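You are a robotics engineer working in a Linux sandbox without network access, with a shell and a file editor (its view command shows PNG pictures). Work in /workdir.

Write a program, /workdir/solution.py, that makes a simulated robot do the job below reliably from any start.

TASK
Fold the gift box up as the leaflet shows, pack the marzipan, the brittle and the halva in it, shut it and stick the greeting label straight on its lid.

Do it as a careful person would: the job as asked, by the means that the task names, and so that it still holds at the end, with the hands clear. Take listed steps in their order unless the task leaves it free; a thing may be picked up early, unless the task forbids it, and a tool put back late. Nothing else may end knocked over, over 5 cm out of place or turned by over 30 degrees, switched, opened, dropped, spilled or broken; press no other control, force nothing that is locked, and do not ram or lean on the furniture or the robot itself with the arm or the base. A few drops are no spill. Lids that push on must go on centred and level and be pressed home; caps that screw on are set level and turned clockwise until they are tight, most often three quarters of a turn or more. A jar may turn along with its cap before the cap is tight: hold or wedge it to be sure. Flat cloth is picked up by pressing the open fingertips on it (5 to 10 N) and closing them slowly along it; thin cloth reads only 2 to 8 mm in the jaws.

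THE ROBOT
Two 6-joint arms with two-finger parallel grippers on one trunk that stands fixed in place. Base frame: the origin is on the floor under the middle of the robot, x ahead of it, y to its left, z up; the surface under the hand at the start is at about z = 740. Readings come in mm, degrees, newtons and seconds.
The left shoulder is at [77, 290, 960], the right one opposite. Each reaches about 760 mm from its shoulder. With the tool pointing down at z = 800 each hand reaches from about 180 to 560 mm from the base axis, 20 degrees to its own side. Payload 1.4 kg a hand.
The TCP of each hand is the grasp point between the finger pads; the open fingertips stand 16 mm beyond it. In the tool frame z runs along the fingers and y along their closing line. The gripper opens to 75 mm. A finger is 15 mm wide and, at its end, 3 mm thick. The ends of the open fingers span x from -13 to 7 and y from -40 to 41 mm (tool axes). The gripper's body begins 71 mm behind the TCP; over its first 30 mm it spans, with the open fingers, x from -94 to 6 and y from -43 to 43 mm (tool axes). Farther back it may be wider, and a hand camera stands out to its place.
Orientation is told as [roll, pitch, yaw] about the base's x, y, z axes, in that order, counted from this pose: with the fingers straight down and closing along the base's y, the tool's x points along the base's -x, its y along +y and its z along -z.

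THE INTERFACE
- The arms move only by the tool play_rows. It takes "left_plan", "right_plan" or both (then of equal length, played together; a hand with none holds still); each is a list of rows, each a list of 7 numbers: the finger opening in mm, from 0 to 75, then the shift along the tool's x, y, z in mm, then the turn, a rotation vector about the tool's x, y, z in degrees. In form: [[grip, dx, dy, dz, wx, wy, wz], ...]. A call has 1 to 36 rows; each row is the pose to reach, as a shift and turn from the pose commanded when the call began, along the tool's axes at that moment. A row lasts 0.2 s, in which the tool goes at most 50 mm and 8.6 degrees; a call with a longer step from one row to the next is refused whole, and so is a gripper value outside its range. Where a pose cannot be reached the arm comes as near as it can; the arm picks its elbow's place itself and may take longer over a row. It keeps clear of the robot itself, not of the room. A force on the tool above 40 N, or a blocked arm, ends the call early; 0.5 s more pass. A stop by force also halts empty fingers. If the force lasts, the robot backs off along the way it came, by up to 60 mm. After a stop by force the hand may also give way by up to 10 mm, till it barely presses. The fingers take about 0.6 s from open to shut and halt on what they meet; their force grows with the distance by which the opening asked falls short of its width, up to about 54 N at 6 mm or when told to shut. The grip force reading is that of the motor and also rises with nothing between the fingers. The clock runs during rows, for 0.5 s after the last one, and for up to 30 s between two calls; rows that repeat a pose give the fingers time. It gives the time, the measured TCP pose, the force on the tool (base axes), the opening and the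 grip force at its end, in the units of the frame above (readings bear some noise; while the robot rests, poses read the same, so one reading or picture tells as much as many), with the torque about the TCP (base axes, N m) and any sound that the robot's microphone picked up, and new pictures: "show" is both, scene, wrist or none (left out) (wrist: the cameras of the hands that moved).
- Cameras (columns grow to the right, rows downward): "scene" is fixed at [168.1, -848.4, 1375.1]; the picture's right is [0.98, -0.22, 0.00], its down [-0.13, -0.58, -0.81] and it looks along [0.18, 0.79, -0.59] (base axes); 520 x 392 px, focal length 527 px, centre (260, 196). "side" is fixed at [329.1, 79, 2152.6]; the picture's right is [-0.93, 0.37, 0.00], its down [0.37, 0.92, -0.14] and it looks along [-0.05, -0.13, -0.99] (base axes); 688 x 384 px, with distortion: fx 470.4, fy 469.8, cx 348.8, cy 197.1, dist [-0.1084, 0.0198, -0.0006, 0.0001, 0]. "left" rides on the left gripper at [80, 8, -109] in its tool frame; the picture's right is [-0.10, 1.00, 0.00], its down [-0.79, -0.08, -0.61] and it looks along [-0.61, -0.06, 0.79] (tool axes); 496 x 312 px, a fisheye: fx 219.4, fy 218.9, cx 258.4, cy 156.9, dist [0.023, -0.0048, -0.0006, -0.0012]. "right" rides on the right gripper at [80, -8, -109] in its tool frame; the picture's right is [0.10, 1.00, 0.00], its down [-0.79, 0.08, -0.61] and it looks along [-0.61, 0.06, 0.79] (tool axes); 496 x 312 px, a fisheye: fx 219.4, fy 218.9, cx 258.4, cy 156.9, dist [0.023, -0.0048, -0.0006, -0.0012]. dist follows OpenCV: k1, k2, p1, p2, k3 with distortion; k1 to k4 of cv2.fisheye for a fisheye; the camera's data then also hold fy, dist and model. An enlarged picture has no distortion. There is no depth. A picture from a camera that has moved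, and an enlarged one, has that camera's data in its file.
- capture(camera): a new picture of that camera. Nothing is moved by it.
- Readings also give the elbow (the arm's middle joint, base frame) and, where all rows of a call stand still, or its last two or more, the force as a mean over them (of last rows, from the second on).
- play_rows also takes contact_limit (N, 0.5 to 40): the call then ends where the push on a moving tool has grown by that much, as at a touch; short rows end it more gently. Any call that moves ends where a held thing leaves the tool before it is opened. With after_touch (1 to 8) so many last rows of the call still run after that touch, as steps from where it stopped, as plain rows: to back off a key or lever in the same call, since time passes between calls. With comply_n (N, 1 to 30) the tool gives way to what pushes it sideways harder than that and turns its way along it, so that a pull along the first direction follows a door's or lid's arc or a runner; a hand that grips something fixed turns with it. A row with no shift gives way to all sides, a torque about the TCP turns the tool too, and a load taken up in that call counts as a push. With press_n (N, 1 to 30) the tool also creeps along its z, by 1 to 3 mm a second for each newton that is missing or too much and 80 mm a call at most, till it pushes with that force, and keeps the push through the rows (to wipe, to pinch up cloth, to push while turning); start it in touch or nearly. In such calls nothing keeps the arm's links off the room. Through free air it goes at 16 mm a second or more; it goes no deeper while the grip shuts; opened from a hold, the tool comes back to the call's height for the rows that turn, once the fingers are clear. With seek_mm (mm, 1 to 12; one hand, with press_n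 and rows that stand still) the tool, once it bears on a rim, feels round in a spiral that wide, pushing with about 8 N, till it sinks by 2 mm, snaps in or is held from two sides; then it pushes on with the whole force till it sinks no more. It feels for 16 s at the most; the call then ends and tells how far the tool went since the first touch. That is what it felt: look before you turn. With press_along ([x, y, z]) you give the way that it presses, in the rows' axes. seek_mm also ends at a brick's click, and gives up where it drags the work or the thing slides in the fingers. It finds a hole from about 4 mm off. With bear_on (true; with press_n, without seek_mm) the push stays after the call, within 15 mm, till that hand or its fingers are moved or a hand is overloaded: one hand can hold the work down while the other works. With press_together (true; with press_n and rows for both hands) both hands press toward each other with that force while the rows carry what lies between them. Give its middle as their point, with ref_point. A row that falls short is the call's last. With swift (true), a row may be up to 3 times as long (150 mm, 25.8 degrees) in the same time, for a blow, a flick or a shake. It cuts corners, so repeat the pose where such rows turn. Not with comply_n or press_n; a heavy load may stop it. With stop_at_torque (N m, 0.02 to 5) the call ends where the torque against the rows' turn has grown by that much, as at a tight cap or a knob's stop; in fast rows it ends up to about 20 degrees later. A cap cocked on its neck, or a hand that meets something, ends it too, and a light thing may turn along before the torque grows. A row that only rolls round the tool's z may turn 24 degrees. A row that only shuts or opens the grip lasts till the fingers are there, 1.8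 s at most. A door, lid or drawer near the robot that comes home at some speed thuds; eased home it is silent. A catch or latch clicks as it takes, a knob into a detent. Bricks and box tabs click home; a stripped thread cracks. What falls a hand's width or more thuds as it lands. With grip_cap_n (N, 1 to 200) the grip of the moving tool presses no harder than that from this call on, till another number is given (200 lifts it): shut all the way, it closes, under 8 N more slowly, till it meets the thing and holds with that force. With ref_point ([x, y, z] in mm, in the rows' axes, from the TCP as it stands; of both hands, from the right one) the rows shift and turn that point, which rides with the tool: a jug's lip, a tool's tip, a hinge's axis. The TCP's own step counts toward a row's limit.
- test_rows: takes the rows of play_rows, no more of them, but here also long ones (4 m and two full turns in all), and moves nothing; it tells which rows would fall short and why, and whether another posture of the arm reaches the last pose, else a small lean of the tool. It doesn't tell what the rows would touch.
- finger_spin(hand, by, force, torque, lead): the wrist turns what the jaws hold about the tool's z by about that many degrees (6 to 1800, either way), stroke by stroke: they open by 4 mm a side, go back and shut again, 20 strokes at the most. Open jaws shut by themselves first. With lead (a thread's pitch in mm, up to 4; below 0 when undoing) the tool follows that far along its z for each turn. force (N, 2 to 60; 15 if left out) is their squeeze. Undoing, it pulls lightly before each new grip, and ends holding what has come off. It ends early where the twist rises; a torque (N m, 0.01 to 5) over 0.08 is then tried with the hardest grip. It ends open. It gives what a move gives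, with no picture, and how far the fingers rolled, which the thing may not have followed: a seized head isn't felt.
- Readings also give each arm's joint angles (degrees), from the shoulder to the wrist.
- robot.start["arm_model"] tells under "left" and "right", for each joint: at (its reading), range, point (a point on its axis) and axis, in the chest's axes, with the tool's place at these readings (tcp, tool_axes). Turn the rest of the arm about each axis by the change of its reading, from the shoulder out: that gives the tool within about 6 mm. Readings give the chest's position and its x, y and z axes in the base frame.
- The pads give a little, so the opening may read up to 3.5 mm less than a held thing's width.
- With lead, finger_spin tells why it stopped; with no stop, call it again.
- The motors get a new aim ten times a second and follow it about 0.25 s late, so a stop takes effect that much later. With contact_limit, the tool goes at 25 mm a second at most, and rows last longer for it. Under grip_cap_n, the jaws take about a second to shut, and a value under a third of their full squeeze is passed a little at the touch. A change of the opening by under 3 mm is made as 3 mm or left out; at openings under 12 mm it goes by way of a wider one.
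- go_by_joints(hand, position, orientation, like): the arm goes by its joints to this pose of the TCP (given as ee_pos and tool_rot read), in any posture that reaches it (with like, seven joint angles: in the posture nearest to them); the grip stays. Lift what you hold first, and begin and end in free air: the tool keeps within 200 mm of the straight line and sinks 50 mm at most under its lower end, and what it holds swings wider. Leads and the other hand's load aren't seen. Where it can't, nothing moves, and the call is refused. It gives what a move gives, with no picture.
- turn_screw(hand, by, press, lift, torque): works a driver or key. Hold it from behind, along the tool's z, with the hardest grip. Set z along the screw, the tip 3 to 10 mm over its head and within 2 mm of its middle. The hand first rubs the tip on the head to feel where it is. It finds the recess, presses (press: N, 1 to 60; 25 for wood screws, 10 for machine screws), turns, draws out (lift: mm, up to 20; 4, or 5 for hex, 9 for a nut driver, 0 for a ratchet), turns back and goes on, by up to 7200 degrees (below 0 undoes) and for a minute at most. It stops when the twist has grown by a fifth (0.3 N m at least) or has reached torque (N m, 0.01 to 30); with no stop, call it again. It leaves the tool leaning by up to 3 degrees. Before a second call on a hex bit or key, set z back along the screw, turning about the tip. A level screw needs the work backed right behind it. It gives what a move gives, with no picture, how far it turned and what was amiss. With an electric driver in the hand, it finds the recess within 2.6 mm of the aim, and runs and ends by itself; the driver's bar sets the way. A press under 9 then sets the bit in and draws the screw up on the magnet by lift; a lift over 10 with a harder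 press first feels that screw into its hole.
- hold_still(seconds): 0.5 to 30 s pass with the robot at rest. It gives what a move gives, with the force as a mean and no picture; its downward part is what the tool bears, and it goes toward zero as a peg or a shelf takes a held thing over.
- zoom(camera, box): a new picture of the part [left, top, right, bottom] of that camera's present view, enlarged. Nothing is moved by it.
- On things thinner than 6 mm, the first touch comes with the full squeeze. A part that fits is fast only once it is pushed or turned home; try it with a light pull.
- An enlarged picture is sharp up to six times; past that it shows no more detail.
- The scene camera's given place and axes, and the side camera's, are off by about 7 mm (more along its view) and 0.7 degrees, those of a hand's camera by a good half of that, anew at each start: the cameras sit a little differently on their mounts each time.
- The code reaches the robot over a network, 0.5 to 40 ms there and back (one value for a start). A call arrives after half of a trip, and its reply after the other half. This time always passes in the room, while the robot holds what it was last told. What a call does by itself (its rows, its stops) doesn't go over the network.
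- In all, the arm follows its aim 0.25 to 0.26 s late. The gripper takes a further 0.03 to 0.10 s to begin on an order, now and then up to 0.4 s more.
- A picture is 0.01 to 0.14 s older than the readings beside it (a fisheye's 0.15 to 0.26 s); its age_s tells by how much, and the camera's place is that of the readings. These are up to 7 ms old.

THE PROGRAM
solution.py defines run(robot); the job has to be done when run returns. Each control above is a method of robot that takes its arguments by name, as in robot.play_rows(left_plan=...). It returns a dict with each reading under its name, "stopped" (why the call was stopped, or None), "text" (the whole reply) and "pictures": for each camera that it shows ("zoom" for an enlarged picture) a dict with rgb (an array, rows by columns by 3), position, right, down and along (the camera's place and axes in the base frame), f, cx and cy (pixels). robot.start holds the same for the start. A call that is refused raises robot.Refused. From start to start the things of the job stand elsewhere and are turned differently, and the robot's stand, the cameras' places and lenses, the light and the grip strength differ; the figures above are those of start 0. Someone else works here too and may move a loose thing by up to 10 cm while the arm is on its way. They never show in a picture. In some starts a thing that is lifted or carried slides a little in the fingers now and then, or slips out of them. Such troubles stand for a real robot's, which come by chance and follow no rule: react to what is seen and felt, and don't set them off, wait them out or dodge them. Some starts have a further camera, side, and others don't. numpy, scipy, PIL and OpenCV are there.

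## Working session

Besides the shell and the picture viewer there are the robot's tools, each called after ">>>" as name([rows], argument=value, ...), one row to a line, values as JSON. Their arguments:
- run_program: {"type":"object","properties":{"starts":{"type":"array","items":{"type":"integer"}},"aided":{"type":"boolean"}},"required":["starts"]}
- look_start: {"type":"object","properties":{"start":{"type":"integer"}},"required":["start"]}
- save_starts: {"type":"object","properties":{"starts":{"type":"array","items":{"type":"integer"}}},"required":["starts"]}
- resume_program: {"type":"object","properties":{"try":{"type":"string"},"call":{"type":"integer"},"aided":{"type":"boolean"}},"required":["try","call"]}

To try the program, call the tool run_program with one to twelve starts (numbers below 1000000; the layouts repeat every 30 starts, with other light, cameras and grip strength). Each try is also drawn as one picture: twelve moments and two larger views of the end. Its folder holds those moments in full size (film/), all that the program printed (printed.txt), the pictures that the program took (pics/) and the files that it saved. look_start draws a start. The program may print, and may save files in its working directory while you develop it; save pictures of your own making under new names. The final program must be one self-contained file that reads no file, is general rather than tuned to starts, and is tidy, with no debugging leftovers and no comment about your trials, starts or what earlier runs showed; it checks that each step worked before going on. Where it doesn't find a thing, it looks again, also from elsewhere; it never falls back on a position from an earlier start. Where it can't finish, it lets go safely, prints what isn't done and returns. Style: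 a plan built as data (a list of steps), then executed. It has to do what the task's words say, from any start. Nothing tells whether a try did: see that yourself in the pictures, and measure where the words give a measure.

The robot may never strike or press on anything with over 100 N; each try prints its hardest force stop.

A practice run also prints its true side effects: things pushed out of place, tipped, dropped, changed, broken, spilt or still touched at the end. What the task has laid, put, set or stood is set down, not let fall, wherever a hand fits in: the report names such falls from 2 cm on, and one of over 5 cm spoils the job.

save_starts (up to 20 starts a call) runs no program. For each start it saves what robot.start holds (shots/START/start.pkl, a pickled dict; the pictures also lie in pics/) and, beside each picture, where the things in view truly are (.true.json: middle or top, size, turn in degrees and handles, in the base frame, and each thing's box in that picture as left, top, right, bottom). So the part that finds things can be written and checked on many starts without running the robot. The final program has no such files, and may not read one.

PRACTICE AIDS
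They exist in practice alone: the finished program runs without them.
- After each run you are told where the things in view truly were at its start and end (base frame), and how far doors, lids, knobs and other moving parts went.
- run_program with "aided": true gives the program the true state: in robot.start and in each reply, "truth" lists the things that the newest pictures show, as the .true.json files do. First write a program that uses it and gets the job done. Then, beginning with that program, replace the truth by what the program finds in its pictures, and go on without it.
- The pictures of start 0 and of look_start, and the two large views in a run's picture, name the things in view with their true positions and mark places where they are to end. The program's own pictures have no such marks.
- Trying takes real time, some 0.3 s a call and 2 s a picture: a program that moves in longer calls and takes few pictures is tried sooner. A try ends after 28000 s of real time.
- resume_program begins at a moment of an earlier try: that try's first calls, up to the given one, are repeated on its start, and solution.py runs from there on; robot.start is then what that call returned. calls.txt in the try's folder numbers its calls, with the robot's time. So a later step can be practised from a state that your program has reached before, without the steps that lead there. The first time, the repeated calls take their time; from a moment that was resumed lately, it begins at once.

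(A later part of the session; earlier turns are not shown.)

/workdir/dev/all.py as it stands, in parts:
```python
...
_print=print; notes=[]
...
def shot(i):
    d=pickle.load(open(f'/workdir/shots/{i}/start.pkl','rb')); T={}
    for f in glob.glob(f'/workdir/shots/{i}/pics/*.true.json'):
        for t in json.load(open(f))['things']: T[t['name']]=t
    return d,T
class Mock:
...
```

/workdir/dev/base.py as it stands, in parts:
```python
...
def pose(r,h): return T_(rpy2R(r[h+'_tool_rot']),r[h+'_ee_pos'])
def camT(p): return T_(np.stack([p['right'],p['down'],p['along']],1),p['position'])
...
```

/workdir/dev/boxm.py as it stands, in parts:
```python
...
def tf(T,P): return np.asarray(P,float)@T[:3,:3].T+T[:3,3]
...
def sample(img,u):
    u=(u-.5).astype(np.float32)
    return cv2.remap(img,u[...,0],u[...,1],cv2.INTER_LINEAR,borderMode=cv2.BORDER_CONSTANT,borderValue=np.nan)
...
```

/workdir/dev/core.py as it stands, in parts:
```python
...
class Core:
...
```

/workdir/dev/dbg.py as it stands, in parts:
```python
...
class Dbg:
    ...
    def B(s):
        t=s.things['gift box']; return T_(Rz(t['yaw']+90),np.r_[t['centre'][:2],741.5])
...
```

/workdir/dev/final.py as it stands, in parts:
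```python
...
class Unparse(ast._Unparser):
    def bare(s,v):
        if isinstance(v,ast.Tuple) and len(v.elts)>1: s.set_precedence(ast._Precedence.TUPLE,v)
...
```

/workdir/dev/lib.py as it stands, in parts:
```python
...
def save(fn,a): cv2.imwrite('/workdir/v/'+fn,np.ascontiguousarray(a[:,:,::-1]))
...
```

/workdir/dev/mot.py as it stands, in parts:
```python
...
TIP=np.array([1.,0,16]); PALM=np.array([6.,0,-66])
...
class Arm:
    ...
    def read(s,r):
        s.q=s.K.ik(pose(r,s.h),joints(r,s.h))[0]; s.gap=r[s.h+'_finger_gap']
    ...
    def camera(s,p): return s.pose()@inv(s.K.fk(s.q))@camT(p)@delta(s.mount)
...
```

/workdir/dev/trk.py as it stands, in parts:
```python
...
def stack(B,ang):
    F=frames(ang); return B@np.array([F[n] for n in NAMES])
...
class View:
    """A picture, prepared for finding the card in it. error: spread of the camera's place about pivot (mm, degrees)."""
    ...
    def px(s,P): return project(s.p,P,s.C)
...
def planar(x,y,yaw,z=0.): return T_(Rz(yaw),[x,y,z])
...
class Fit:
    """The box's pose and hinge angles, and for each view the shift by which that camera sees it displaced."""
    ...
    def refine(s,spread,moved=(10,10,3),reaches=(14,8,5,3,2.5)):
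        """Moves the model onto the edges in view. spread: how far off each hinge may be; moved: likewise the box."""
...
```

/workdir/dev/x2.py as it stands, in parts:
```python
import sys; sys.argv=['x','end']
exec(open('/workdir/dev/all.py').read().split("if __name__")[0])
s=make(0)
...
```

View /workdir/v/a.png

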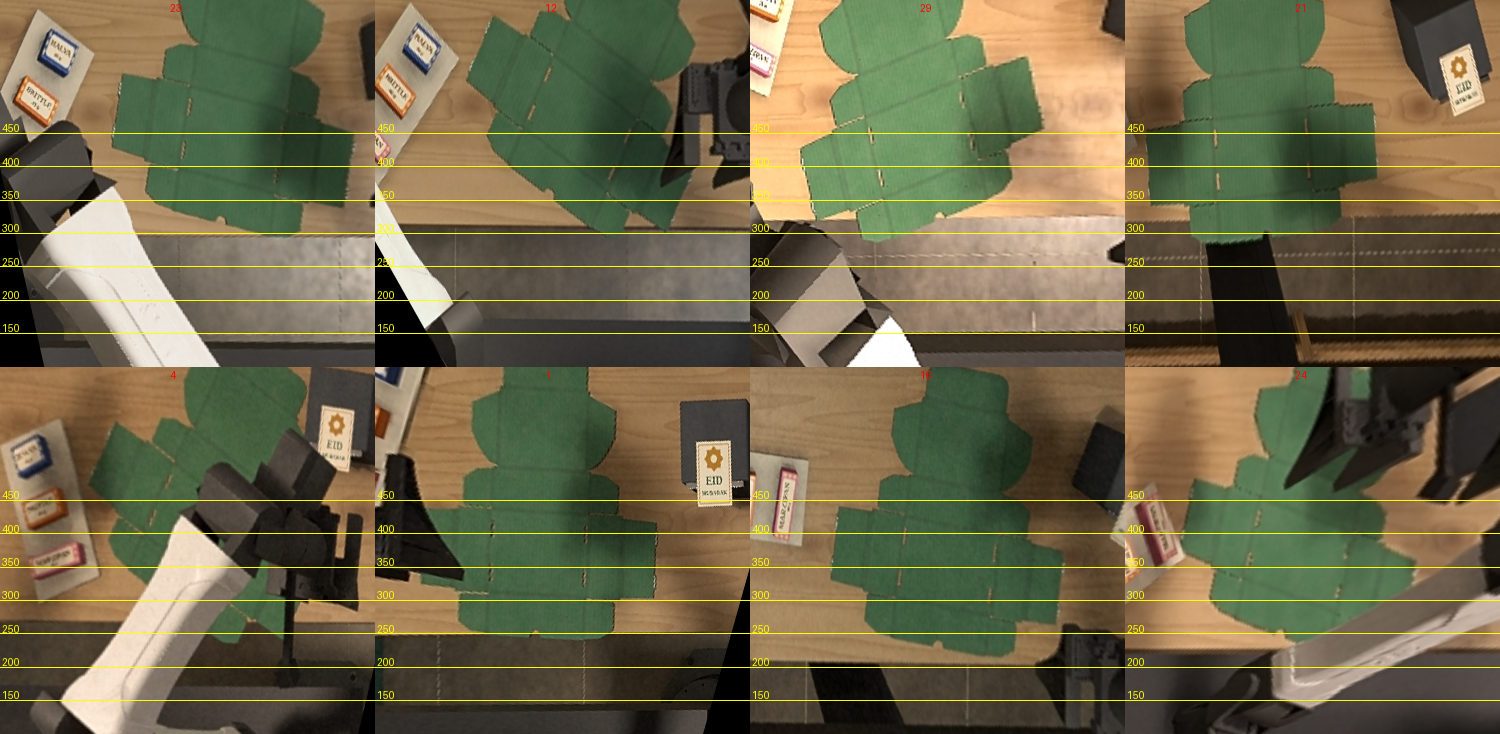

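```bash
cd /workdir; sed -n 1,104p dev/core.py | cut -c1-250; sed -n 130,160p dev/core.py | cut -c1-250; grep -n "class View" -A32 dev/trk.py | cut -c1-250
```

```text
S=dict(left=1,right=-1); LR=dict(left='L',right='R'); OTHER=dict(left='right',right='left')
OPEN=75; TABLE=740.; CARD_Z=741.5
CREASE=.0138
def sincos(a): return np.sin(np.radians(a)),np.cos(np.radians(a))
def axes(z,x):
    z=np.array(z,float)/np.linalg.norm(z); x=np.array(x,float); x=x-z*(x@z); x/=np.linalg.norm(x)
    return np.stack([x,np.cross(z,x),z],1)
def hand(h,lean,pitch=0,yaw=0):
    """Tool axes: leaning outward, pitched (below 0 the fingers point ahead), and turned so that the camera goes outward."""
    return Rx(-S[h]*lean)@Ry(pitch)@Rz(-S[h]*yaw)@R0
def up(T,z): return planar(0,0,0,z)@T
def back_off(T,d): return T@planar(0,0,0,-d)
def yaw_of(T): return np.degrees(np.arctan2(T[1,0],T[0,0]))
def place_of(T): return np.array([*T[:2,3],yaw_of(T)])
def finger_points(gap):
    z=np.linspace(15,-50,27); edge=np.interp(-z,[-15,-6,15,30,40,43],[-4,-14,-35,-55,-75,-94]); thick=np.interp(-z,[-15,0,12,30,50],[3,5.3,7.6,15,24])
    P=np.vstack([np.c_[edge,0*z+3,z],np.c_[0*z+6,thick,z]])+[0,gap/2,0]
    return np.vstack([P,P*[1,-1,1]])
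def touch(F,panel,R,spot,side=-1,gap=0):
    """The tool's pose with its tip at a spot of a panel and the fingers just touching the outer (-1) or inner (1) face."""
    T=at([*spot,0],F[:3,:3].T@R); P=tf(T,finger_points(gap))
    T[2,3]+=side*(HALF_T-(P[outside(panel,P)<.5,2]*side).min())
    return F@T
class Core:
    def __init__(s,robot):
        s.robot=robot; s.bot=Bot(robot); s.arm=s.bot.arm; s.B=planar(350,-30,0,CARD_Z); s.ang={n:0. for n in NAMES}
        s.frame={}; s.packed={}; s.calibrated=False; s.label=None; s.sweets={}; s.locked=set(); s.creased=set(); s.peeled=s.laid=s.labelled=False; s.holding=set(); s.error=(8,3.5)
    def move(s,**k): return s.bot.move(**k)
    def view(s,camera):
        p=s.robot.capture(camera=camera)['pictures'][camera]; hands=[(a.pose(),a.gap,h==camera) for h,a in s.arm.items()]
        if camera not in H: return View(p,camT(p),hands,None,(8,.8))
        a=s.arm[camera]; return View(p,a.camera(p),hands,tf(a.pose(),TIP),s.error)
    def look(s,*hs,scan={},moved=None,must=True):
        """Finds the box afresh with these hands' cameras; scan: hinges that have been worked, with the range they may be in."""
        views=[s.view(h) for h in hs]; moved=moved or ((3,3,1) if s.holding else (10,10,3))
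        square=[part+LR[h] for h in s.locked for part in ('outer','earF','earB')]+['front','back']*(len(s.locked)==2)+['lid','tuck']*('lid' in s.creased); s.ang.update(dict.fromkeys(square,89.8))
        spread={n:2. for n in NAMES if s.ang[n]>5 and n not in square}; spread.update({n:12. for n in scan})
        def fit(B,reaches):
            f=Fit(views,B,s.ang).refine(spread,moved,reaches)
            for n,(low,high) in scan.items(): f.scan(n,low,high)
            return f.refine({**spread,**{n:5. for n in scan}},(3,3,1),(6,4,2.5)) if scan else f
        f=fit(s.B,(14,8,5,3,2.5))
        if f.share<.8 and must:
            f=max([f]+[fit(B,(20,12,8,5,3,2.5)) for B in search(views,s.B,s.ang,24 if s.holding else 120,10 if s.holding else 35,3)],key=Fit.score)
        s.seen(hs,f)
        if must: s.expect(f.sound(),'the box is not to be made out')
        elif not f.sound() or f.share<.75 and max(apart(E@f.B,s.frame[h])[0] for h,E in zip(hs,f.shifts))>16: return f
        s.frame={h:E@inv(s.B)@f.B for h,E in s.frame.items()}|{h:E@f.B for h,E in zip(hs,f.shifts)}; s.B,s.ang=f.B,f.ang
        return f
    def seen(s,hs,f): pass
    def shift_box(s,place): s.frame={h:E@inv(s.B)@place for h,E in s.frame.items()}; s.B=place
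    def home_pose(s,h,spot=(-25,160,185)):
        """Where a hand waits beside the box and looks at it, not too close to its own shoulder."""
        T=s.B@at(np.multiply(spot,[1,S[h],1]),hand(h,15,0,75))
        T[0,3]=max(T[0,3],77+np.sqrt(max(0,255**2-(S[h]*T[1,3]-290)**2)))
        return T
    def laden(s,h): return h in s.bot.carrying or h=='right' and s.peeled
    def home(s,*hs):
        s.move(mm=35,deg=7,hold=2,**{h:(s.home_pose(h),None if s.laden(h) else OPEN) for h in hs})
        for h in hs:
            if s.arm[h].lost: s.bot.resync(h)
    def park(s,h): s.move(mm=35,deg=7,**{h:s.home_pose(h,(-25,235,190))})
    def survey(s,**scan):
        free=[h for h in H if h not in s.holding]; s.home(*free)
        return s.look(*free,scan=scan)
    def aim(s,grip=0,**poses):
        """Goes to these poses (box frame, the last near the work) and measures there how the box lies for each hand."""
        s.move(mm=35,deg=7,hold=2,**{h:[(s.frame[h]@T,grip) for T in Ts] for h,Ts in poses.items()})
        s.look(*poses,must=False)
    def hold(s,h,spot,R,force=11,gap=0):
        """Pins the card to the table with the fingertips."""
        T=at(spot,R)
        if h in s.holding: s.holding.remove(h); s.move(mm=25,**{h:[s.arm[h].goal,up(s.arm[h].goal,30)]})
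        else: s.move(mm=35,deg=7,**{h:(s.frame[h]@up(T,110),gap)})
        s.aim(gap,**{h:[up(T,30)]}); T=s.frame[h]@T
        s.move(mm=8,hold=2,**{h:[(up(T,10),gap),(T,gap),(T,gap,[0,0,-6])]}); e=s.bot.err(h)[2]; T=up(T,e)
        s.move(mm=8,**{h:[(up(T,2),gap,[0,0,-6]),(T,gap,[0,0,-force])]}); s.holding.add(h); print('   hold',round(e,1),round(s.bot.err(h)[2],1),ints(s.bot.r[h+'_wrist_force']))
    def touch_down(s,**pads):
        """Lowers outer fingertips till the table holds them up. pads: each hand's waypoint for a height and a push. Returns the heights at which they rest."""
        aim=dict.fromkeys(pads,-1.5); rest=dict.fromkeys(pads,12)
        for highest in (4,8,8,8):
            s.follow({h:[pad(12,0),pad(aim[h],0)]*int(rest[h]>4)+[pad(aim[h],4)] for h,pad in pads.items()},hold=1)
            rest={h:tf(inv(s.frame[h])@s.arm[h].pose(),[1,S[h]*s.arm[h].grip/2,15])[2] for h in pads}; print('   floor',*[f'{aim[h]:.1f}>{rest[h]:.1f} F{s.bot.r[h+"_wrist_force"][2]:.0f}' for h in pads])
            if all(aim[h]-.3<rest[h]<highest for h in pads): break
            aim={h:min(aim[h],rest[h]-1) for h in pads}
        s.expect(max(rest.values())<8,'a finger does not get down to the table')
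        return rest
    def let_go(s,h):
        if h in s.holding:
            T=s.arm[h].goal; s.holding.remove(h); gap=s.arm[h].grip or 30*(s.arm[h].gap>1)
            s.move(mm=25,kw=dict(grip_cap_n=200),**{h:[T,(T,gap),(T,gap),back_off(T,15),up(back_off(T,70),50)]})
    def stroke(s,h,panel,keys,spot,side=-1,push=1.,gap=0):
        """Waypoints (box frame) that swing a panel through keys of (angle, lean, pitch, yaw), with the force its crease takes."""
        keys=np.c_[keys,np.broadcast_to(spot,(len(keys),2))]; p=PANELS[panel]; way=[]; width=np.ptp(p['poly']@p['axis'][:2])
        for t in np.linspace(0,len(keys)-1,int(np.abs(np.diff(keys[:,0])).sum()/9)+2):
            a,*turn,x,y=[np.interp(t,range(len(keys)),k) for k in keys.T]; F=frames({**s.ang,panel:a})[panel]
            radius=np.linalg.norm(np.cross([x,y,0]-p['piv'],p['axis'])); bend=max(0,min(a-s.ang[panel],max(.45*a,15))) if side<0 else -15
            way.append((touch(F,panel,hand(h,*turn),(x,y),side,gap),gap,F[:3,2]*push*CREASE*width*bend/radius))
        return way[:1]*2+way
    def follow(s,ways,**k):
        return s.move(**{'mm':10,**k},**{h:[(s.frame[h]@w[0],w[1],s.frame[h][:3,:3]@(w[2] if len(w)>2 else np.zeros(3))) for w in way] for h,way in ways.items()})
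    def insist(s,h,T,gap,force,most=28):
        """Pushes ever harder along a waypoint's force. Returns whether the fingertips have got there."""
        along=force/np.linalg.norm(force)
                v=s.view(h); f=Fit([v],s.B,s.ang).refine({},(.01,.01,.01),(26,18,12,8,5,3,2.5))
                if f.sound(): shots[h].append((a.q.copy(),a.bend(a.q,a.lag())-a.off,inv(a.K.fk(a.q))@camT(v.p),inv(f.shifts[0]@s.B)@v.C,np.abs(a.qc-a.q),v.p))
        s.expect(min(map(len,shots.values()))>3,'too few views of the blank')
        mounts={h:fit_mount([t[5] for t in shots[h]],shots[h][0][2],OPEN) for h in H}
        def misses(x):
            out=[]
            for h,own in zip(H,x[3:].reshape(2,12)):
                out.append(np.linalg.cholesky(mounts[h][1]).T@(own[6:]-mounts[h][0]))
                for q,bend,X,C,_,_ in shots[h]:
                    model=s.arm[h].K.fk(q+bend+own[:6]); true=s.B@planar(*x[:3])@C@inv(X@delta(own[6:]))
                    out.append(np.r_[tf(true,TIP)-tf(model,TIP),logR(true[:3,:3]@model[:3,:3].T)*4])
            return np.ravel(out)*2
        own=np.r_[1/np.array([1,1.2,1.2,2,1.5,2]),np.zeros(6)]
        x,r,_=robust_fit(misses,np.r_[np.zeros(9),mounts['left'][0],np.zeros(6),mounts['right'][0]],2,3,np.r_[1/6,1/6,1,own,own])
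        s.expect(np.percentile(np.abs(r),90)<14,'the views of the blank disagree')
        for h,own in zip(H,x[3:].reshape(2,12)):
            a=s.arm[h]; a.off,a.mount=own[:6],own[6:]; a.goal=a.pose(); a.dead=(DEAD+np.median([t[4] for t in shots[h]],0))/2
        s.B=s.B@planar(*x[:3]); s.frame={h:s.B for h in H}; s.error=(4,1.2); s.calibrated=True
50:class View:
51-    """A picture, prepared for finding the card in it. error: spread of the camera's place about pivot (mm, degrees)."""
52-    def __init__(s,p,C,hands=(),pivot=None,error=(4,1.2)):
53-        s.p,s.C,s.eye=p,C,C[:3,3]
54-        s.pivot=T_(np.eye(3),s.eye if pivot is None else pivot); s.error=np.repeat(error,3).astype(float)
55-        a=s.smooth=cv2.GaussianBlur(p["rgb"].astype(np.float32),(0,0),.8)
56-        s.green=np.log((a[...,1]+6)/(a[...,0]+6)); s.diff=a[...,1]-a[...,0]; s.light=np.log(a[...,1]+10)
57-        rows,cols=np.indices(a.shape[:2])
58-        s.free=1.-hand_mask(p,C,hands).astype(np.float32)
59-        s.grey=cv2.erode(hand_mask(p,C,[seen for seen in hands if seen[2]]),np.ones((15,15)))>0
60-        if p.get('model')=='fisheye': s.free[np.hypot(cols-p['cx'],rows-p['cy'])>236]=0
61-        s.evidence=cv2.resize(np.clip(s.green/.2,-1,1)*s.free,None,fx=.5,fy=.5,interpolation=cv2.INTER_AREA)
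62-    def px(s,P): return project(s.p,P,s.C)
63-    def shift(s,x): return s.pivot@delta(x)@inv(s.pivot)
64-    def edges(s,F,ang):
65-        """The rim points that should show: place on the panel, panel, pixel, outward normal, and whether card lies beyond."""
66-        fold=np.array([ang.get(n,0.) for n in NAMES]+[0])[RIM_HINGE]
67-        use=(RIM_HINGE<0)|(fold>30)
68-        k,N,fold,cut=RIM_PANEL[use],RIM_OUT[use],fold[use],RIM_HINGE[use]<0
69-        above=np.einsum('nj,nj->n',s.eye-F[k,:3,3],F[k,:3,2]); side=np.sign(above)
70-        L=RIM[use]+side[:,None]*[0,0,HALF_T]-N*(np.where(side>0,1.1,-.5)*HALF_T*np.tan(np.radians(np.minimum(fold,140))/2))[:,None]
71-        P=carry(F,L,k); u=s.px(P); far=np.linalg.norm(P-s.eye,axis=1)
72-        t=s.px(carry(F,L+np.cross([0,0,1],N),k))-u; n=np.c_[t[:,1],-t[:,0]]/(np.linalg.norm(t,axis=1)[:,None]+1e-9)
73-        scale=((s.px(carry(F,L+N,k))-u)*n).sum(1); n*=np.sign(scale)[:,None]; scale=np.abs(scale)
74-        band=((s.px(carry(F,L-side[:,None]*[0,0,2*HALF_T],k))-u)*n).sum(1)
75-        ok=(scale>.12)&(np.abs(above)>.12*far)&((P-s.eye)@s.C[:3,2]>.2*far)&(sample(s.free,u[:,None])[:,0]>.99)&((1-first_hit(F,s.eye,P,k))*far<2.5)
76-        beyond=first_hit(F,s.eye,carry(F,L+N*(3/np.maximum(scale,.3))[:,None],k),k)
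77-        card=np.isfinite(beyond)&~(cut&(band>1.2))
78-        ok&=~(card&cut&((beyond-1)*far<6))
79-        return L[ok],k[ok],u[ok],n[ok],card[ok]
80-    def response(s,u,n,card,reach):
81-        """How much each place along the normals looks like the card's edge."""
82-        t=np.arange(-reach-2,reach+2.1,.5); pts=u[:,None]+t[None,:,None]*n[:,None]
```

```bash
cd /workdir; grep -n "class Finding" -A48 dev/*.py | cut -c1-250; sed -n 140,175p dev/fold.py | cut -c1-260; grep -n "def sample" -A5 dev/*.py | cut -c1-220
```

```text
dev/nav.py:55:class Finding(Travel):
dev/nav.py-56-    def hunt(s,*names):
dev/nav.py-57-        """Looks over the table from one place after another till it has seen these things. Returns their poses."""
dev/nav.py-58-        found={n:(None,0) for n in names}; sought={h:[n for n in names if (n=='label')==(h=='right')] for h in H}
dev/nav.py-59-        for k in range(5):
dev/nav.py-60-            hs=[h for h in H if any(found[n][1]<.65 for n in sought[h])]; goals={h:at(LOOKOUTS[h][k],hand(h,0,-15,70)) for h in hs}
dev/nav.py-61-            if s.label is None and hs:
dev/nav.py-62-                s.move(mm=35,deg=7,hold=2,**{h:[(up(s.arm[h].goal,max(0,930-s.arm[h].goal[2,3])),OPEN),(goals[h],OPEN)] for h in hs})
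dev/nav.py-63-            for h in hs:
dev/nav.py-64-                if s.label is not None: s.travel(h,goals[h],OPEN)
dev/nav.py-65-                v=s.view(h)
dev/nav.py-66-                for n in sought[h]:
dev/nav.py-67-                    found[n]=max(found[n],find_label(v) if n=='label' else find_block(v,n,BOARD_Z-2,(150,800),(-150,560)),key=lambda f:f[1])
dev/nav.py-68-            if hs: print('   found',*[f'{n}={score:.2f}' for n,(_,score) in found.items()])
dev/nav.py-69-        for n,(_,score) in found.items(): s.expect(score>.4,'the %s is not to be found'%n)
dev/nav.py-70-        return {n:T for n,(T,_) in found.items()}
dev/nav.py-71-    def find_things(s):
dev/nav.py-72-        s.sweets=s.hunt(*SIZE); s.label=s.sweets.pop('label')
dev/nav.py-73-        places=np.array([T[:2,3] for T in s.sweets.values()]); row=np.linalg.svd(places-places.mean(0))[2][0]
dev/nav.py-74-        s.board=planar(*places.mean(0),np.degrees(np.arctan2(row[1],row[0])),BOARD_Z); s.check_things()
        if jam: s.insist(h,*way[jam]); s.follow({h:way[jam:]},mm=8,hold=2)
        there=not jam or s.insist(h,*way[-1]); s.wait(10 if jam else 2)
        back=[w[:2] for w in way[::-2] if tf(w[0],TIP)[0]>-85]; leave=[((-106,45,50),20),((-115,55,75),20),((-100,90,120),20)]
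        s.follow({h:back+[(at(np.multiply(p,[1,S[h],1]),hand(h,lean,-16,85)),0) for p,lean in leave]},mm=18)
        return there
    def raise_front(s):
        """Pushes the front wall upright once, which leaves it high enough for its ears to be flattened."""
        if s.ang['front']>38 or max(s.ang['earFL'],s.ang['earFR'])<17: return
        s.push_front(100); s.ang.update(front=48); s.survey(front=(0,100)); s.expect(s.ang['front']>35,'the front wall slipped off the finger')
    def crease_front(s):
        """Pushes the front wall far over, so that it stays upright."""
        for _ in range(2):
            there=s.push_front(153); s.ang.update(front=85 if there else 75,earFL=-8,earFR=-8); s.let_go(*s.holding); s.survey(front=(0,100),earFL=(-33,45),earFR=(-33,45))
            if s.ang['front']>81: break
        s.expect(s.ang['front']>65,'the front wall springs back'); s.creased.add('front')
    def crease_ear(s,h,wall):
        """Swings an ear far in, stroking it downward so that its wall stays upright. A finger of the other hand keeps the wall from tipping inward."""
        ear='ear'+wall+LR[h]; sign=1 if wall=='B' else -1; keys=EAR_KEYS[wall]; spots=[(sign*(XW+z),S[h]*(YEAR+r)) for z,r in ((28,31),(30,35),(23,38),(10,41))]
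        if h in s.holding: s.let_go(h); s.home(h)
        s.hold(OTHER[h],(sign*5,-S[h]*45,HALF_T),hand(OTHER[h],25,0,90),14,OPEN)
        ahead=next((pitch for pitch in (0,-6,-12,-18) if wall=='F' or s.posture(h,s.B@at((88,S[h]*128,25),hand(h,45,pitch)))[0][2]>42),-24); print('   ahead',ahead)
        keys=[(a,lean,min(pitch,ahead),yaw) for a,lean,pitch,yaw in keys]
        way=s.stroke(h,ear,[(min(s.ang[ear],8)-15,*keys[0][1:])]+keys[1:],spots); first=way[0][0]
        if wall=='B':
            s.aim(**{h:[at((10,S[h]*190,z),hand(h,45,-15)) for z in (120,75)]}); way=[(at((82-ahead/3,S[h]*172,54),hand(h,45,min(-4,ahead))),0)]+way
        else: s.aim(**{h:[back_off(first,90),back_off(first,45)]})
        s.follow({h:way}); s.wait(6)
        leave=s.stroke(h,ear,[keys[3],keys[2],(62,*keys[2][1:])],[spots[3],spots[3],spots[2]])
        s.follow({h:[w[:2] for w in leave]+[(back_off(leave[-1][0],80),0)]},mm=18)
        s.ang[ear]=80; s.survey(**{ear:(0,100)})
EAR_KEYS=dict(F=[(0,14,-18,90),(45,22,-18,70),(95,40,-10,35),(147,48,-6,20)],B=[(0,45,0,0),(45,48,-6,0),(95,48,-24,0),(149,42,-44,0)])
# The front wall's angle, the pushing hand's lean, pitch and yaw, and its fingertip's distance from the hinge.
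FRONT_KEYS=np.transpose([(15,14,-20,90,52),(45,14,-26,90,53),(78,16,-26,90,54),(100,30,-20,76,50),(118,38,-15,50,50),(136,39,-15,32,50),(146,40,-15,22,47),(160,40,-15,22,46)])
dev/boxm.py:52:def sample(img,u):
dev/boxm.py-53-    u=(u-.5).astype(np.float32)
dev/boxm.py-54-    return cv2.remap(img,u[...,0],u[...,1],cv2.INTER_LINEAR,borderMode=cv2.BORDER_CONSTANT,borderValue=np.nan)
dev/boxm.py-55-def delta(x): return T_(rv(x[3:6]),x[:3])
dev/boxm.py-56-def draw_box(img,p,B,ang,C=None,scale=1,col=(255,0,255)):
dev/boxm.py-57-    F=frames(ang)
```

```bash
cd /workdir; sed -n 1,44p dev/all.py | cut -c1-220; sed -n 53,80p dev/all.py | cut -c1-250; cat dev/dryrun.sh dev/b.sh; grep -n "class Fit" -A22 dev/trk.py | cut -c1-240
```

```text
"""dry run of all layouts on an ideal robot: python3 dev/all.py LASTSTEP [layouts]; prints reach and body-guard margins by step"""
import os,sys,collections,glob,json,pickle
os.chdir('/workdir/dev')
exec(''.join(open(f+'.py').read() for f in 'base boxm vis kin mot trk bars core nav place fold side pack lid label steps'.split()))
_print=print; notes=[]
def print(*a,**k): notes.append(' '.join(map(str,a)).strip())
def ints(v): return ','.join(f'{x:.0f}' for x in v)
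def shot(i):
    d=pickle.load(open(f'/workdir/shots/{i}/start.pkl','rb')); T={}
    for f in glob.glob(f'/workdir/shots/{i}/pics/*.true.json'):
        for t in json.load(open(f))['things']: T[t['name']]=t
    return d,T
class Mock:
    class Refused(Exception): pass
    def __getattr__(s,n): return lambda **k: collections.defaultdict(float,stopped=None)
Bot.take=lambda s,r:r; Bot.press=lambda s,*a:s.heard.append('click'); _play=Bot.play; _shun=shun_body; _rows=Arm.rows
def play(s,ways,**k):
    for h,v in ways.items():
        a=s.arm[h]; q=a.q
        for T,g,F in v:
            q,e=a.K.ik(T,q,spare=3.5); m=job.worst.setdefault((job.step,h[0]),[99,0,99,99,99]); m[0]=min(m[0],body_room(T)); m[1]=max(m[1],e); m[2]=min(m[2],150-q[2])
            if job.step[:4] not in('take','pick','star'):
                P=np.vstack([tf(T,CLOUD),np.linspace(*a.K.chain(q)[1][2:4],6)-[0,0,35]])
                for j,boxes in ((3,[(job.label@planar(40,0,0),120,118),(job.label,85,60)]),(4,[(up(t,SIZE[n][2]),*SIZE[n][:2]) for n,t in job.sweets.items() if n not in job.packed])):
                    for t,l,w in boxes: Q=tf(inv(t),P); m[j]=min(m[j],np.linalg.norm(np.maximum(np.c_[np.abs(Q[:,:2])-[l/2,w/2],Q[:,2]],0),axis=1).min())
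            job.trail.append((job.step,h,job.B,T,g,dict(job.ang),job.frame[h],0,[(b.goal,b.grip) for o,b in s.arm.items() if o!=h][0]))
        a.q=a.qc=q; a.goal=a.cmd=T; a.grip=g; a.gap=max(g,9)
CLOUD=np.vstack([hand_cloud(75),hand_cloud(0)]); Bot.play=play; Arm.pose=lambda s:s.goal if hasattr(s,'goal') else s.K.fk(s.q)
fit_block=lambda v,n,T,*a,**k:(T,1,1)
class Dry(Job):
    def look(s,*h,scan={},**k):
        pass
        for n in scan:
            if s.step=='flatten_front_ears': s.ang['front']=46
            if n[:3] in('ear','win') and s.ang[n]>70: s.ang[n]=89
            if n=='lid' and s.ang[n]>80: s.ang[n]=90
    def view(s,*a): pass
    def expect(s,*a): pass
    def wait(s,*a): pass
    def spot(s,*a): return 0
    def spot_label(s): return 0
    def in_reach(s,*a): return True
    def lies(s,*a): pass
    def touch_down(s,**p): return dict.fromkeys(p,-1.5)
    d,T=shot(i); r=Mock(); r.start=d; s=job=Dry(r); b=T['gift box']; s.B=planar(*b['centre'][:2],b['yaw']+90,CARD_Z); s.frame={h:s.B for h in H}; s.least_x=s.B[0,3]-65-.9*abs(yaw_of(s.B))
    s.sweets={n:planar(*T[n]['centre'][:2],T[n]['yaw'],BOARD_Z) for n in SWEETS}; L=T['greeting label']; s.label=planar(*L['centre'][:2],L['yaw']+90,LABEL_Z); s.calibrated=True
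    places=np.array([t[:2,3] for t in s.sweets.values()]); row=np.linalg.svd(places-places.mean(0))[2][0]; s.board=planar(*places.mean(0),np.degrees(np.arctan2(row[1],row[0])),BOARD_Z)
    s.worst={}; s.trail=[]; s.step='start'; s.move(**{h:at(LOOKOUTS[h][0],hand(h,0,-15,70)) for h in H}); return s
def one(i):
    s=make(i); notes.clear(); out=[]; start=ints([*s.B[:2,3],yaw_of(s.B)])
    try:
        for stage in build_plan()[2:]:
            for name,*args in stage.steps:
                s.step=name+''.join(str(a)[0] for a in args); getattr(s,name)(*args)
                if name==sys.argv[1]: raise StopIteration
    except StopIteration: pass
    os.makedirs(f'/workdir/runs/dry{i}_',exist_ok=True); pickle.dump(s.trail,open(f'/workdir/runs/dry{i}_/trail.pkl','wb'))
    return f'{i} {start} '+' '.join(n.replace('drag to ','D').replace('to ','>') for n in notes if n[:2] in('dr','to','ti') and n[:4]!='tilt')+' | '+' '.join(f'{st}:{h}'+f'b{m[0]:.0f}'*int(m[0]<float(os.environ.get('BL',8)))+f'e{m[1]:.0f}'*int(m[1]>f
if __name__=='__main__':
    import multiprocessing as mp
    for l in mp.Pool(2).imap(one,eval(sys.argv[2]) if len(sys.argv)>2 else range(30)): _print(l)
#!/bin/sh
cd /workdir; OMP_NUM_THREADS=1 BL=2 EL=2 python3 dev/all.py ${2:-end} "$1"
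#!/bin/sh
# b.sh LASTSTEP [RUNS|-] [extra python]
cd /workdir/dev; cat base.py boxm.py vis.py kin.py mot.py trk.py bars.py core.py nav.py place.py fold.py side.py pack.py lid.py label.py steps.py drv.py > ../solution.py
R=None; [ -n "$2" ] && [ "$2" != - ] && R="'$2'"
printf '%s\n' "LAST='$1'" "$3" "def run(robot): drive(robot,$R)" >> ../solution.py; python3 -m py_compile ../solution.py
104:class Fit:
105-    """The box's pose and hinge angles, and for each view the shift by which that camera sees it displaced."""
106-    def __init__(s,views,B,ang):
107-        s.views,s.B,s.ang=views,B,dict(ang); s.shifts=[np.eye(4)]*len(views); s.errors=np.zeros((len(views),6))
108-        s.count=0; s.share=0.
109-    def score(s): return sum(v.score(E@stack(s.B,s.ang),s.ang) for v,E in zip(s.views,s.shifts))
110-    def scan(s,name,low,high):
111-        """Tries a hinge over its range and keeps the angle that the pictures bear out best."""
112-        tries=[{name:a} for a in np.arange(low,high+1,3.)]
113-        if name.startswith('outer'): tries=[side_angles(name,a,fold) for a in np.arange(low,high+1,6.) for fold in (0,4,8,12,17,23,30,42,54,66,78,90)]
114-        def merit(tried):
115-            F=stack(s.B,s.ang|tried)
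116-            if carry(F,RIM,RIM_PANEL)[:,2].min()<s.B[2,3]-15: return -1e6-abs(tried[name]-s.ang[name])
117-            return sum(v.score(E@F,s.ang|tried,3)+.1*v.cover(E@F) for v,E in zip(s.views,s.shifts))-.06*abs(tried[name]-s.ang[name])
118-        s.ang.update(max(tries,key=merit))
119-    def refine(s,spread,moved=(10,10,3),reaches=(14,8,5,3,2.5)):
120-        """Moves the model onto the edges in view. spread: how far off each hinge may be; moved: likewise the box."""
121-        free=list(spread); m=3+6*len(s.views); B,ang=s.B,s.ang
122-        x=np.r_[np.zeros(3),s.errors.ravel(),np.zeros(len(free))]
123-        prior=1/np.concatenate([moved,*[v.error for v in s.views],[spread[n] for n in free]])
124-        def state(x): return B@planar(*x[:3]),{**ang,**{n:ang.get(n,0.)+d for n,d in zip(free,x[m:])}},[v.shift(e) for v,e in zip(s.views,x[3:m].reshape(-1,6))]
125-        for reach in reaches:
126-            s.B,s.ang,s.shifts=state(x); F=stack(s.B,s.ang); found=[]; tally=[]
```

```bash
cd /workdir; cp -r dev dev_bak_198; cat > dev/t_edge.py <<'E'
import sys; sys.argv=['x','end']
src=open('/workdir/dev/all.py').read().split("if __name__")[0]; exec(src)
from PIL import Image, ImageDraw
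def table_edge(views,shifts,B):
    xs=B[0,3]-np.arange(50,260,2.); P=np.stack(np.broadcast_arrays(xs[:,None],B[1,3]+np.arange(-360,361,6.),TABLE),-1); total=count=0
    for v,E in zip(views,shifts):
        u=v.px(tf(E,P)); colour=np.log(sample(v.smooth,u)+10); bare=(sample(v.free,u)>.99)&(sample(v.green,u)<.08); use=bare[:-4]&bare[4:]
        total+=np.where(use,np.minimum(np.linalg.norm(colour[:-4]-colour[4:],axis=-1),.6),0).sum(1); count+=use.sum(1)
    sc=total/(count+30); k=np.argmax(sc); rest=sc[np.abs(np.arange(len(sc))-k)>7].max()
    return xs[2+k],sc[k],rest
def one(i):
    d,T=shot(i); r=Mock(); r.start=d; s=Core(r); b=T['gift box']
    def view(camera):
        p=d['pictures'][camera]; hands=[(a.pose(),a.gap,h==camera) for h,a in s.arm.items()]
        if camera not in H: return View(p,camT(p),hands,None,(8,.8))
        a=s.arm[camera]; return View(p,a.camera(p),hands,tf(a.pose(),TIP),s.error)
    views=[view(c) for c in d['pictures']]
    f=Fit(views,planar(*b['centre'][:2],b['yaw']+90,CARD_Z),s.ang).refine({},(15,15,5),(24,16,10,6,4,2.5))
    x,a,c=table_edge(views,f.shifts,f.B); v=views[list(d['pictures']).index('scene')]; E=f.shifts[list(d['pictures']).index('scene')]
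    X,Y=np.meshgrid(np.arange(x+100,x-100,-2),np.arange(300,-450,-3),indexing='ij')
    im=np.nan_to_num(sample(v.smooth,v.px(tf(E,np.stack([X,Y,0*X+740],-1))))).astype('u1'); im[50,::3]=255,255,0
    return i,f'{i} x0={f.B[0,3]:.0f} ({b["centre"][0]:.0f}) edge={x:.0f} d={f.B[0,3]-x:.0f} {a:.2f} {c:.2f} n{len(views)}',im
if __name__=='__main__':
    import multiprocessing as mp
    o=Image.new('RGB',(250*5,104*6))
    for i,l,im in mp.Pool(2).imap(one,range(30)): _print(l); o.paste(Image.fromarray(im),(i%5*250,i//5*104))
    o.save('/workdir/v/a.png')
E
OMP_NUM_THREADS=1 python3 dev/t_edge.py
```

```text
0 x0=287 (288) edge=161 d=126 0.38 0.33 n4
1 x0=378 (379) edge=260 d=118 0.50 0.22 n4
2 x0=276 (274) edge=104 d=172 0.28 0.26 n4
3 x0=237 (235) edge=159 d=78 0.29 0.22 n4
4 x0=395 (397) edge=261 d=134 0.46 0.30 n4
5 x0=247 (242) edge=187 d=60 0.33 0.28 n4
6 x0=303 (304) edge=159 d=144 0.26 0.26 n4
7 x0=315 (317) edge=213 d=102 0.50 0.21 n4
8 x0=262 (258) edge=180 d=82 0.30 0.26 n4
9 x0=298 (295) edge=184 d=114 0.35 0.31 n4
10 x0=283 (279) edge=185 d=98 0.28 0.22 n4
11 x0=281 (276) edge=167 d=114 0.33 0.26 n4
12 x0=463 (462) edge=313 d=150 0.54 0.10 n4
13 x0=298 (299) edge=182 d=116 0.41 0.19 n4
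14 x0=285 (282) edge=183 d=102 0.31 0.24 n4
15 x0=319 (315) edge=185 d=134 0.44 0.15 n4
16 x0=357 (360) edge=211 d=146 0.50 0.30 n4
17 x0=315 (317) edge=211 d=104 0.41 0.29 n4
18 x0=343 (345) edge=211 d=132 0.41 0.22 n4
19 x0=260 (258) edge=178 d=82 0.34 0.23 n4
20 x0=268 (268) edge=178 d=90 0.40 0.22 n4
21 x0=409 (409) edge=311 d=98 0.45 0.27 n4
22 x0=347 (341) edge=219 d=128 0.47 0.22 n4
23 x0=443 (450) edge=305 d=138 0.47 0.11 n4
24 x0=349 (348) edge=213 d=136 0.41 0.19 n4
25 x0=355 (353) edge=213 d=142 0.51 0.27 n4
26 x0=287 (288) edge=159 d=128 0.32 0.24 n4
27 x0=312 (310) edge=214 d=98 0.47 0.37 n4
28 x0=328 (329) edge=212 d=116 0.52 0.19 n4
29 x0=427 (428) edge=311 d=116 0.42 0.12 n4
```

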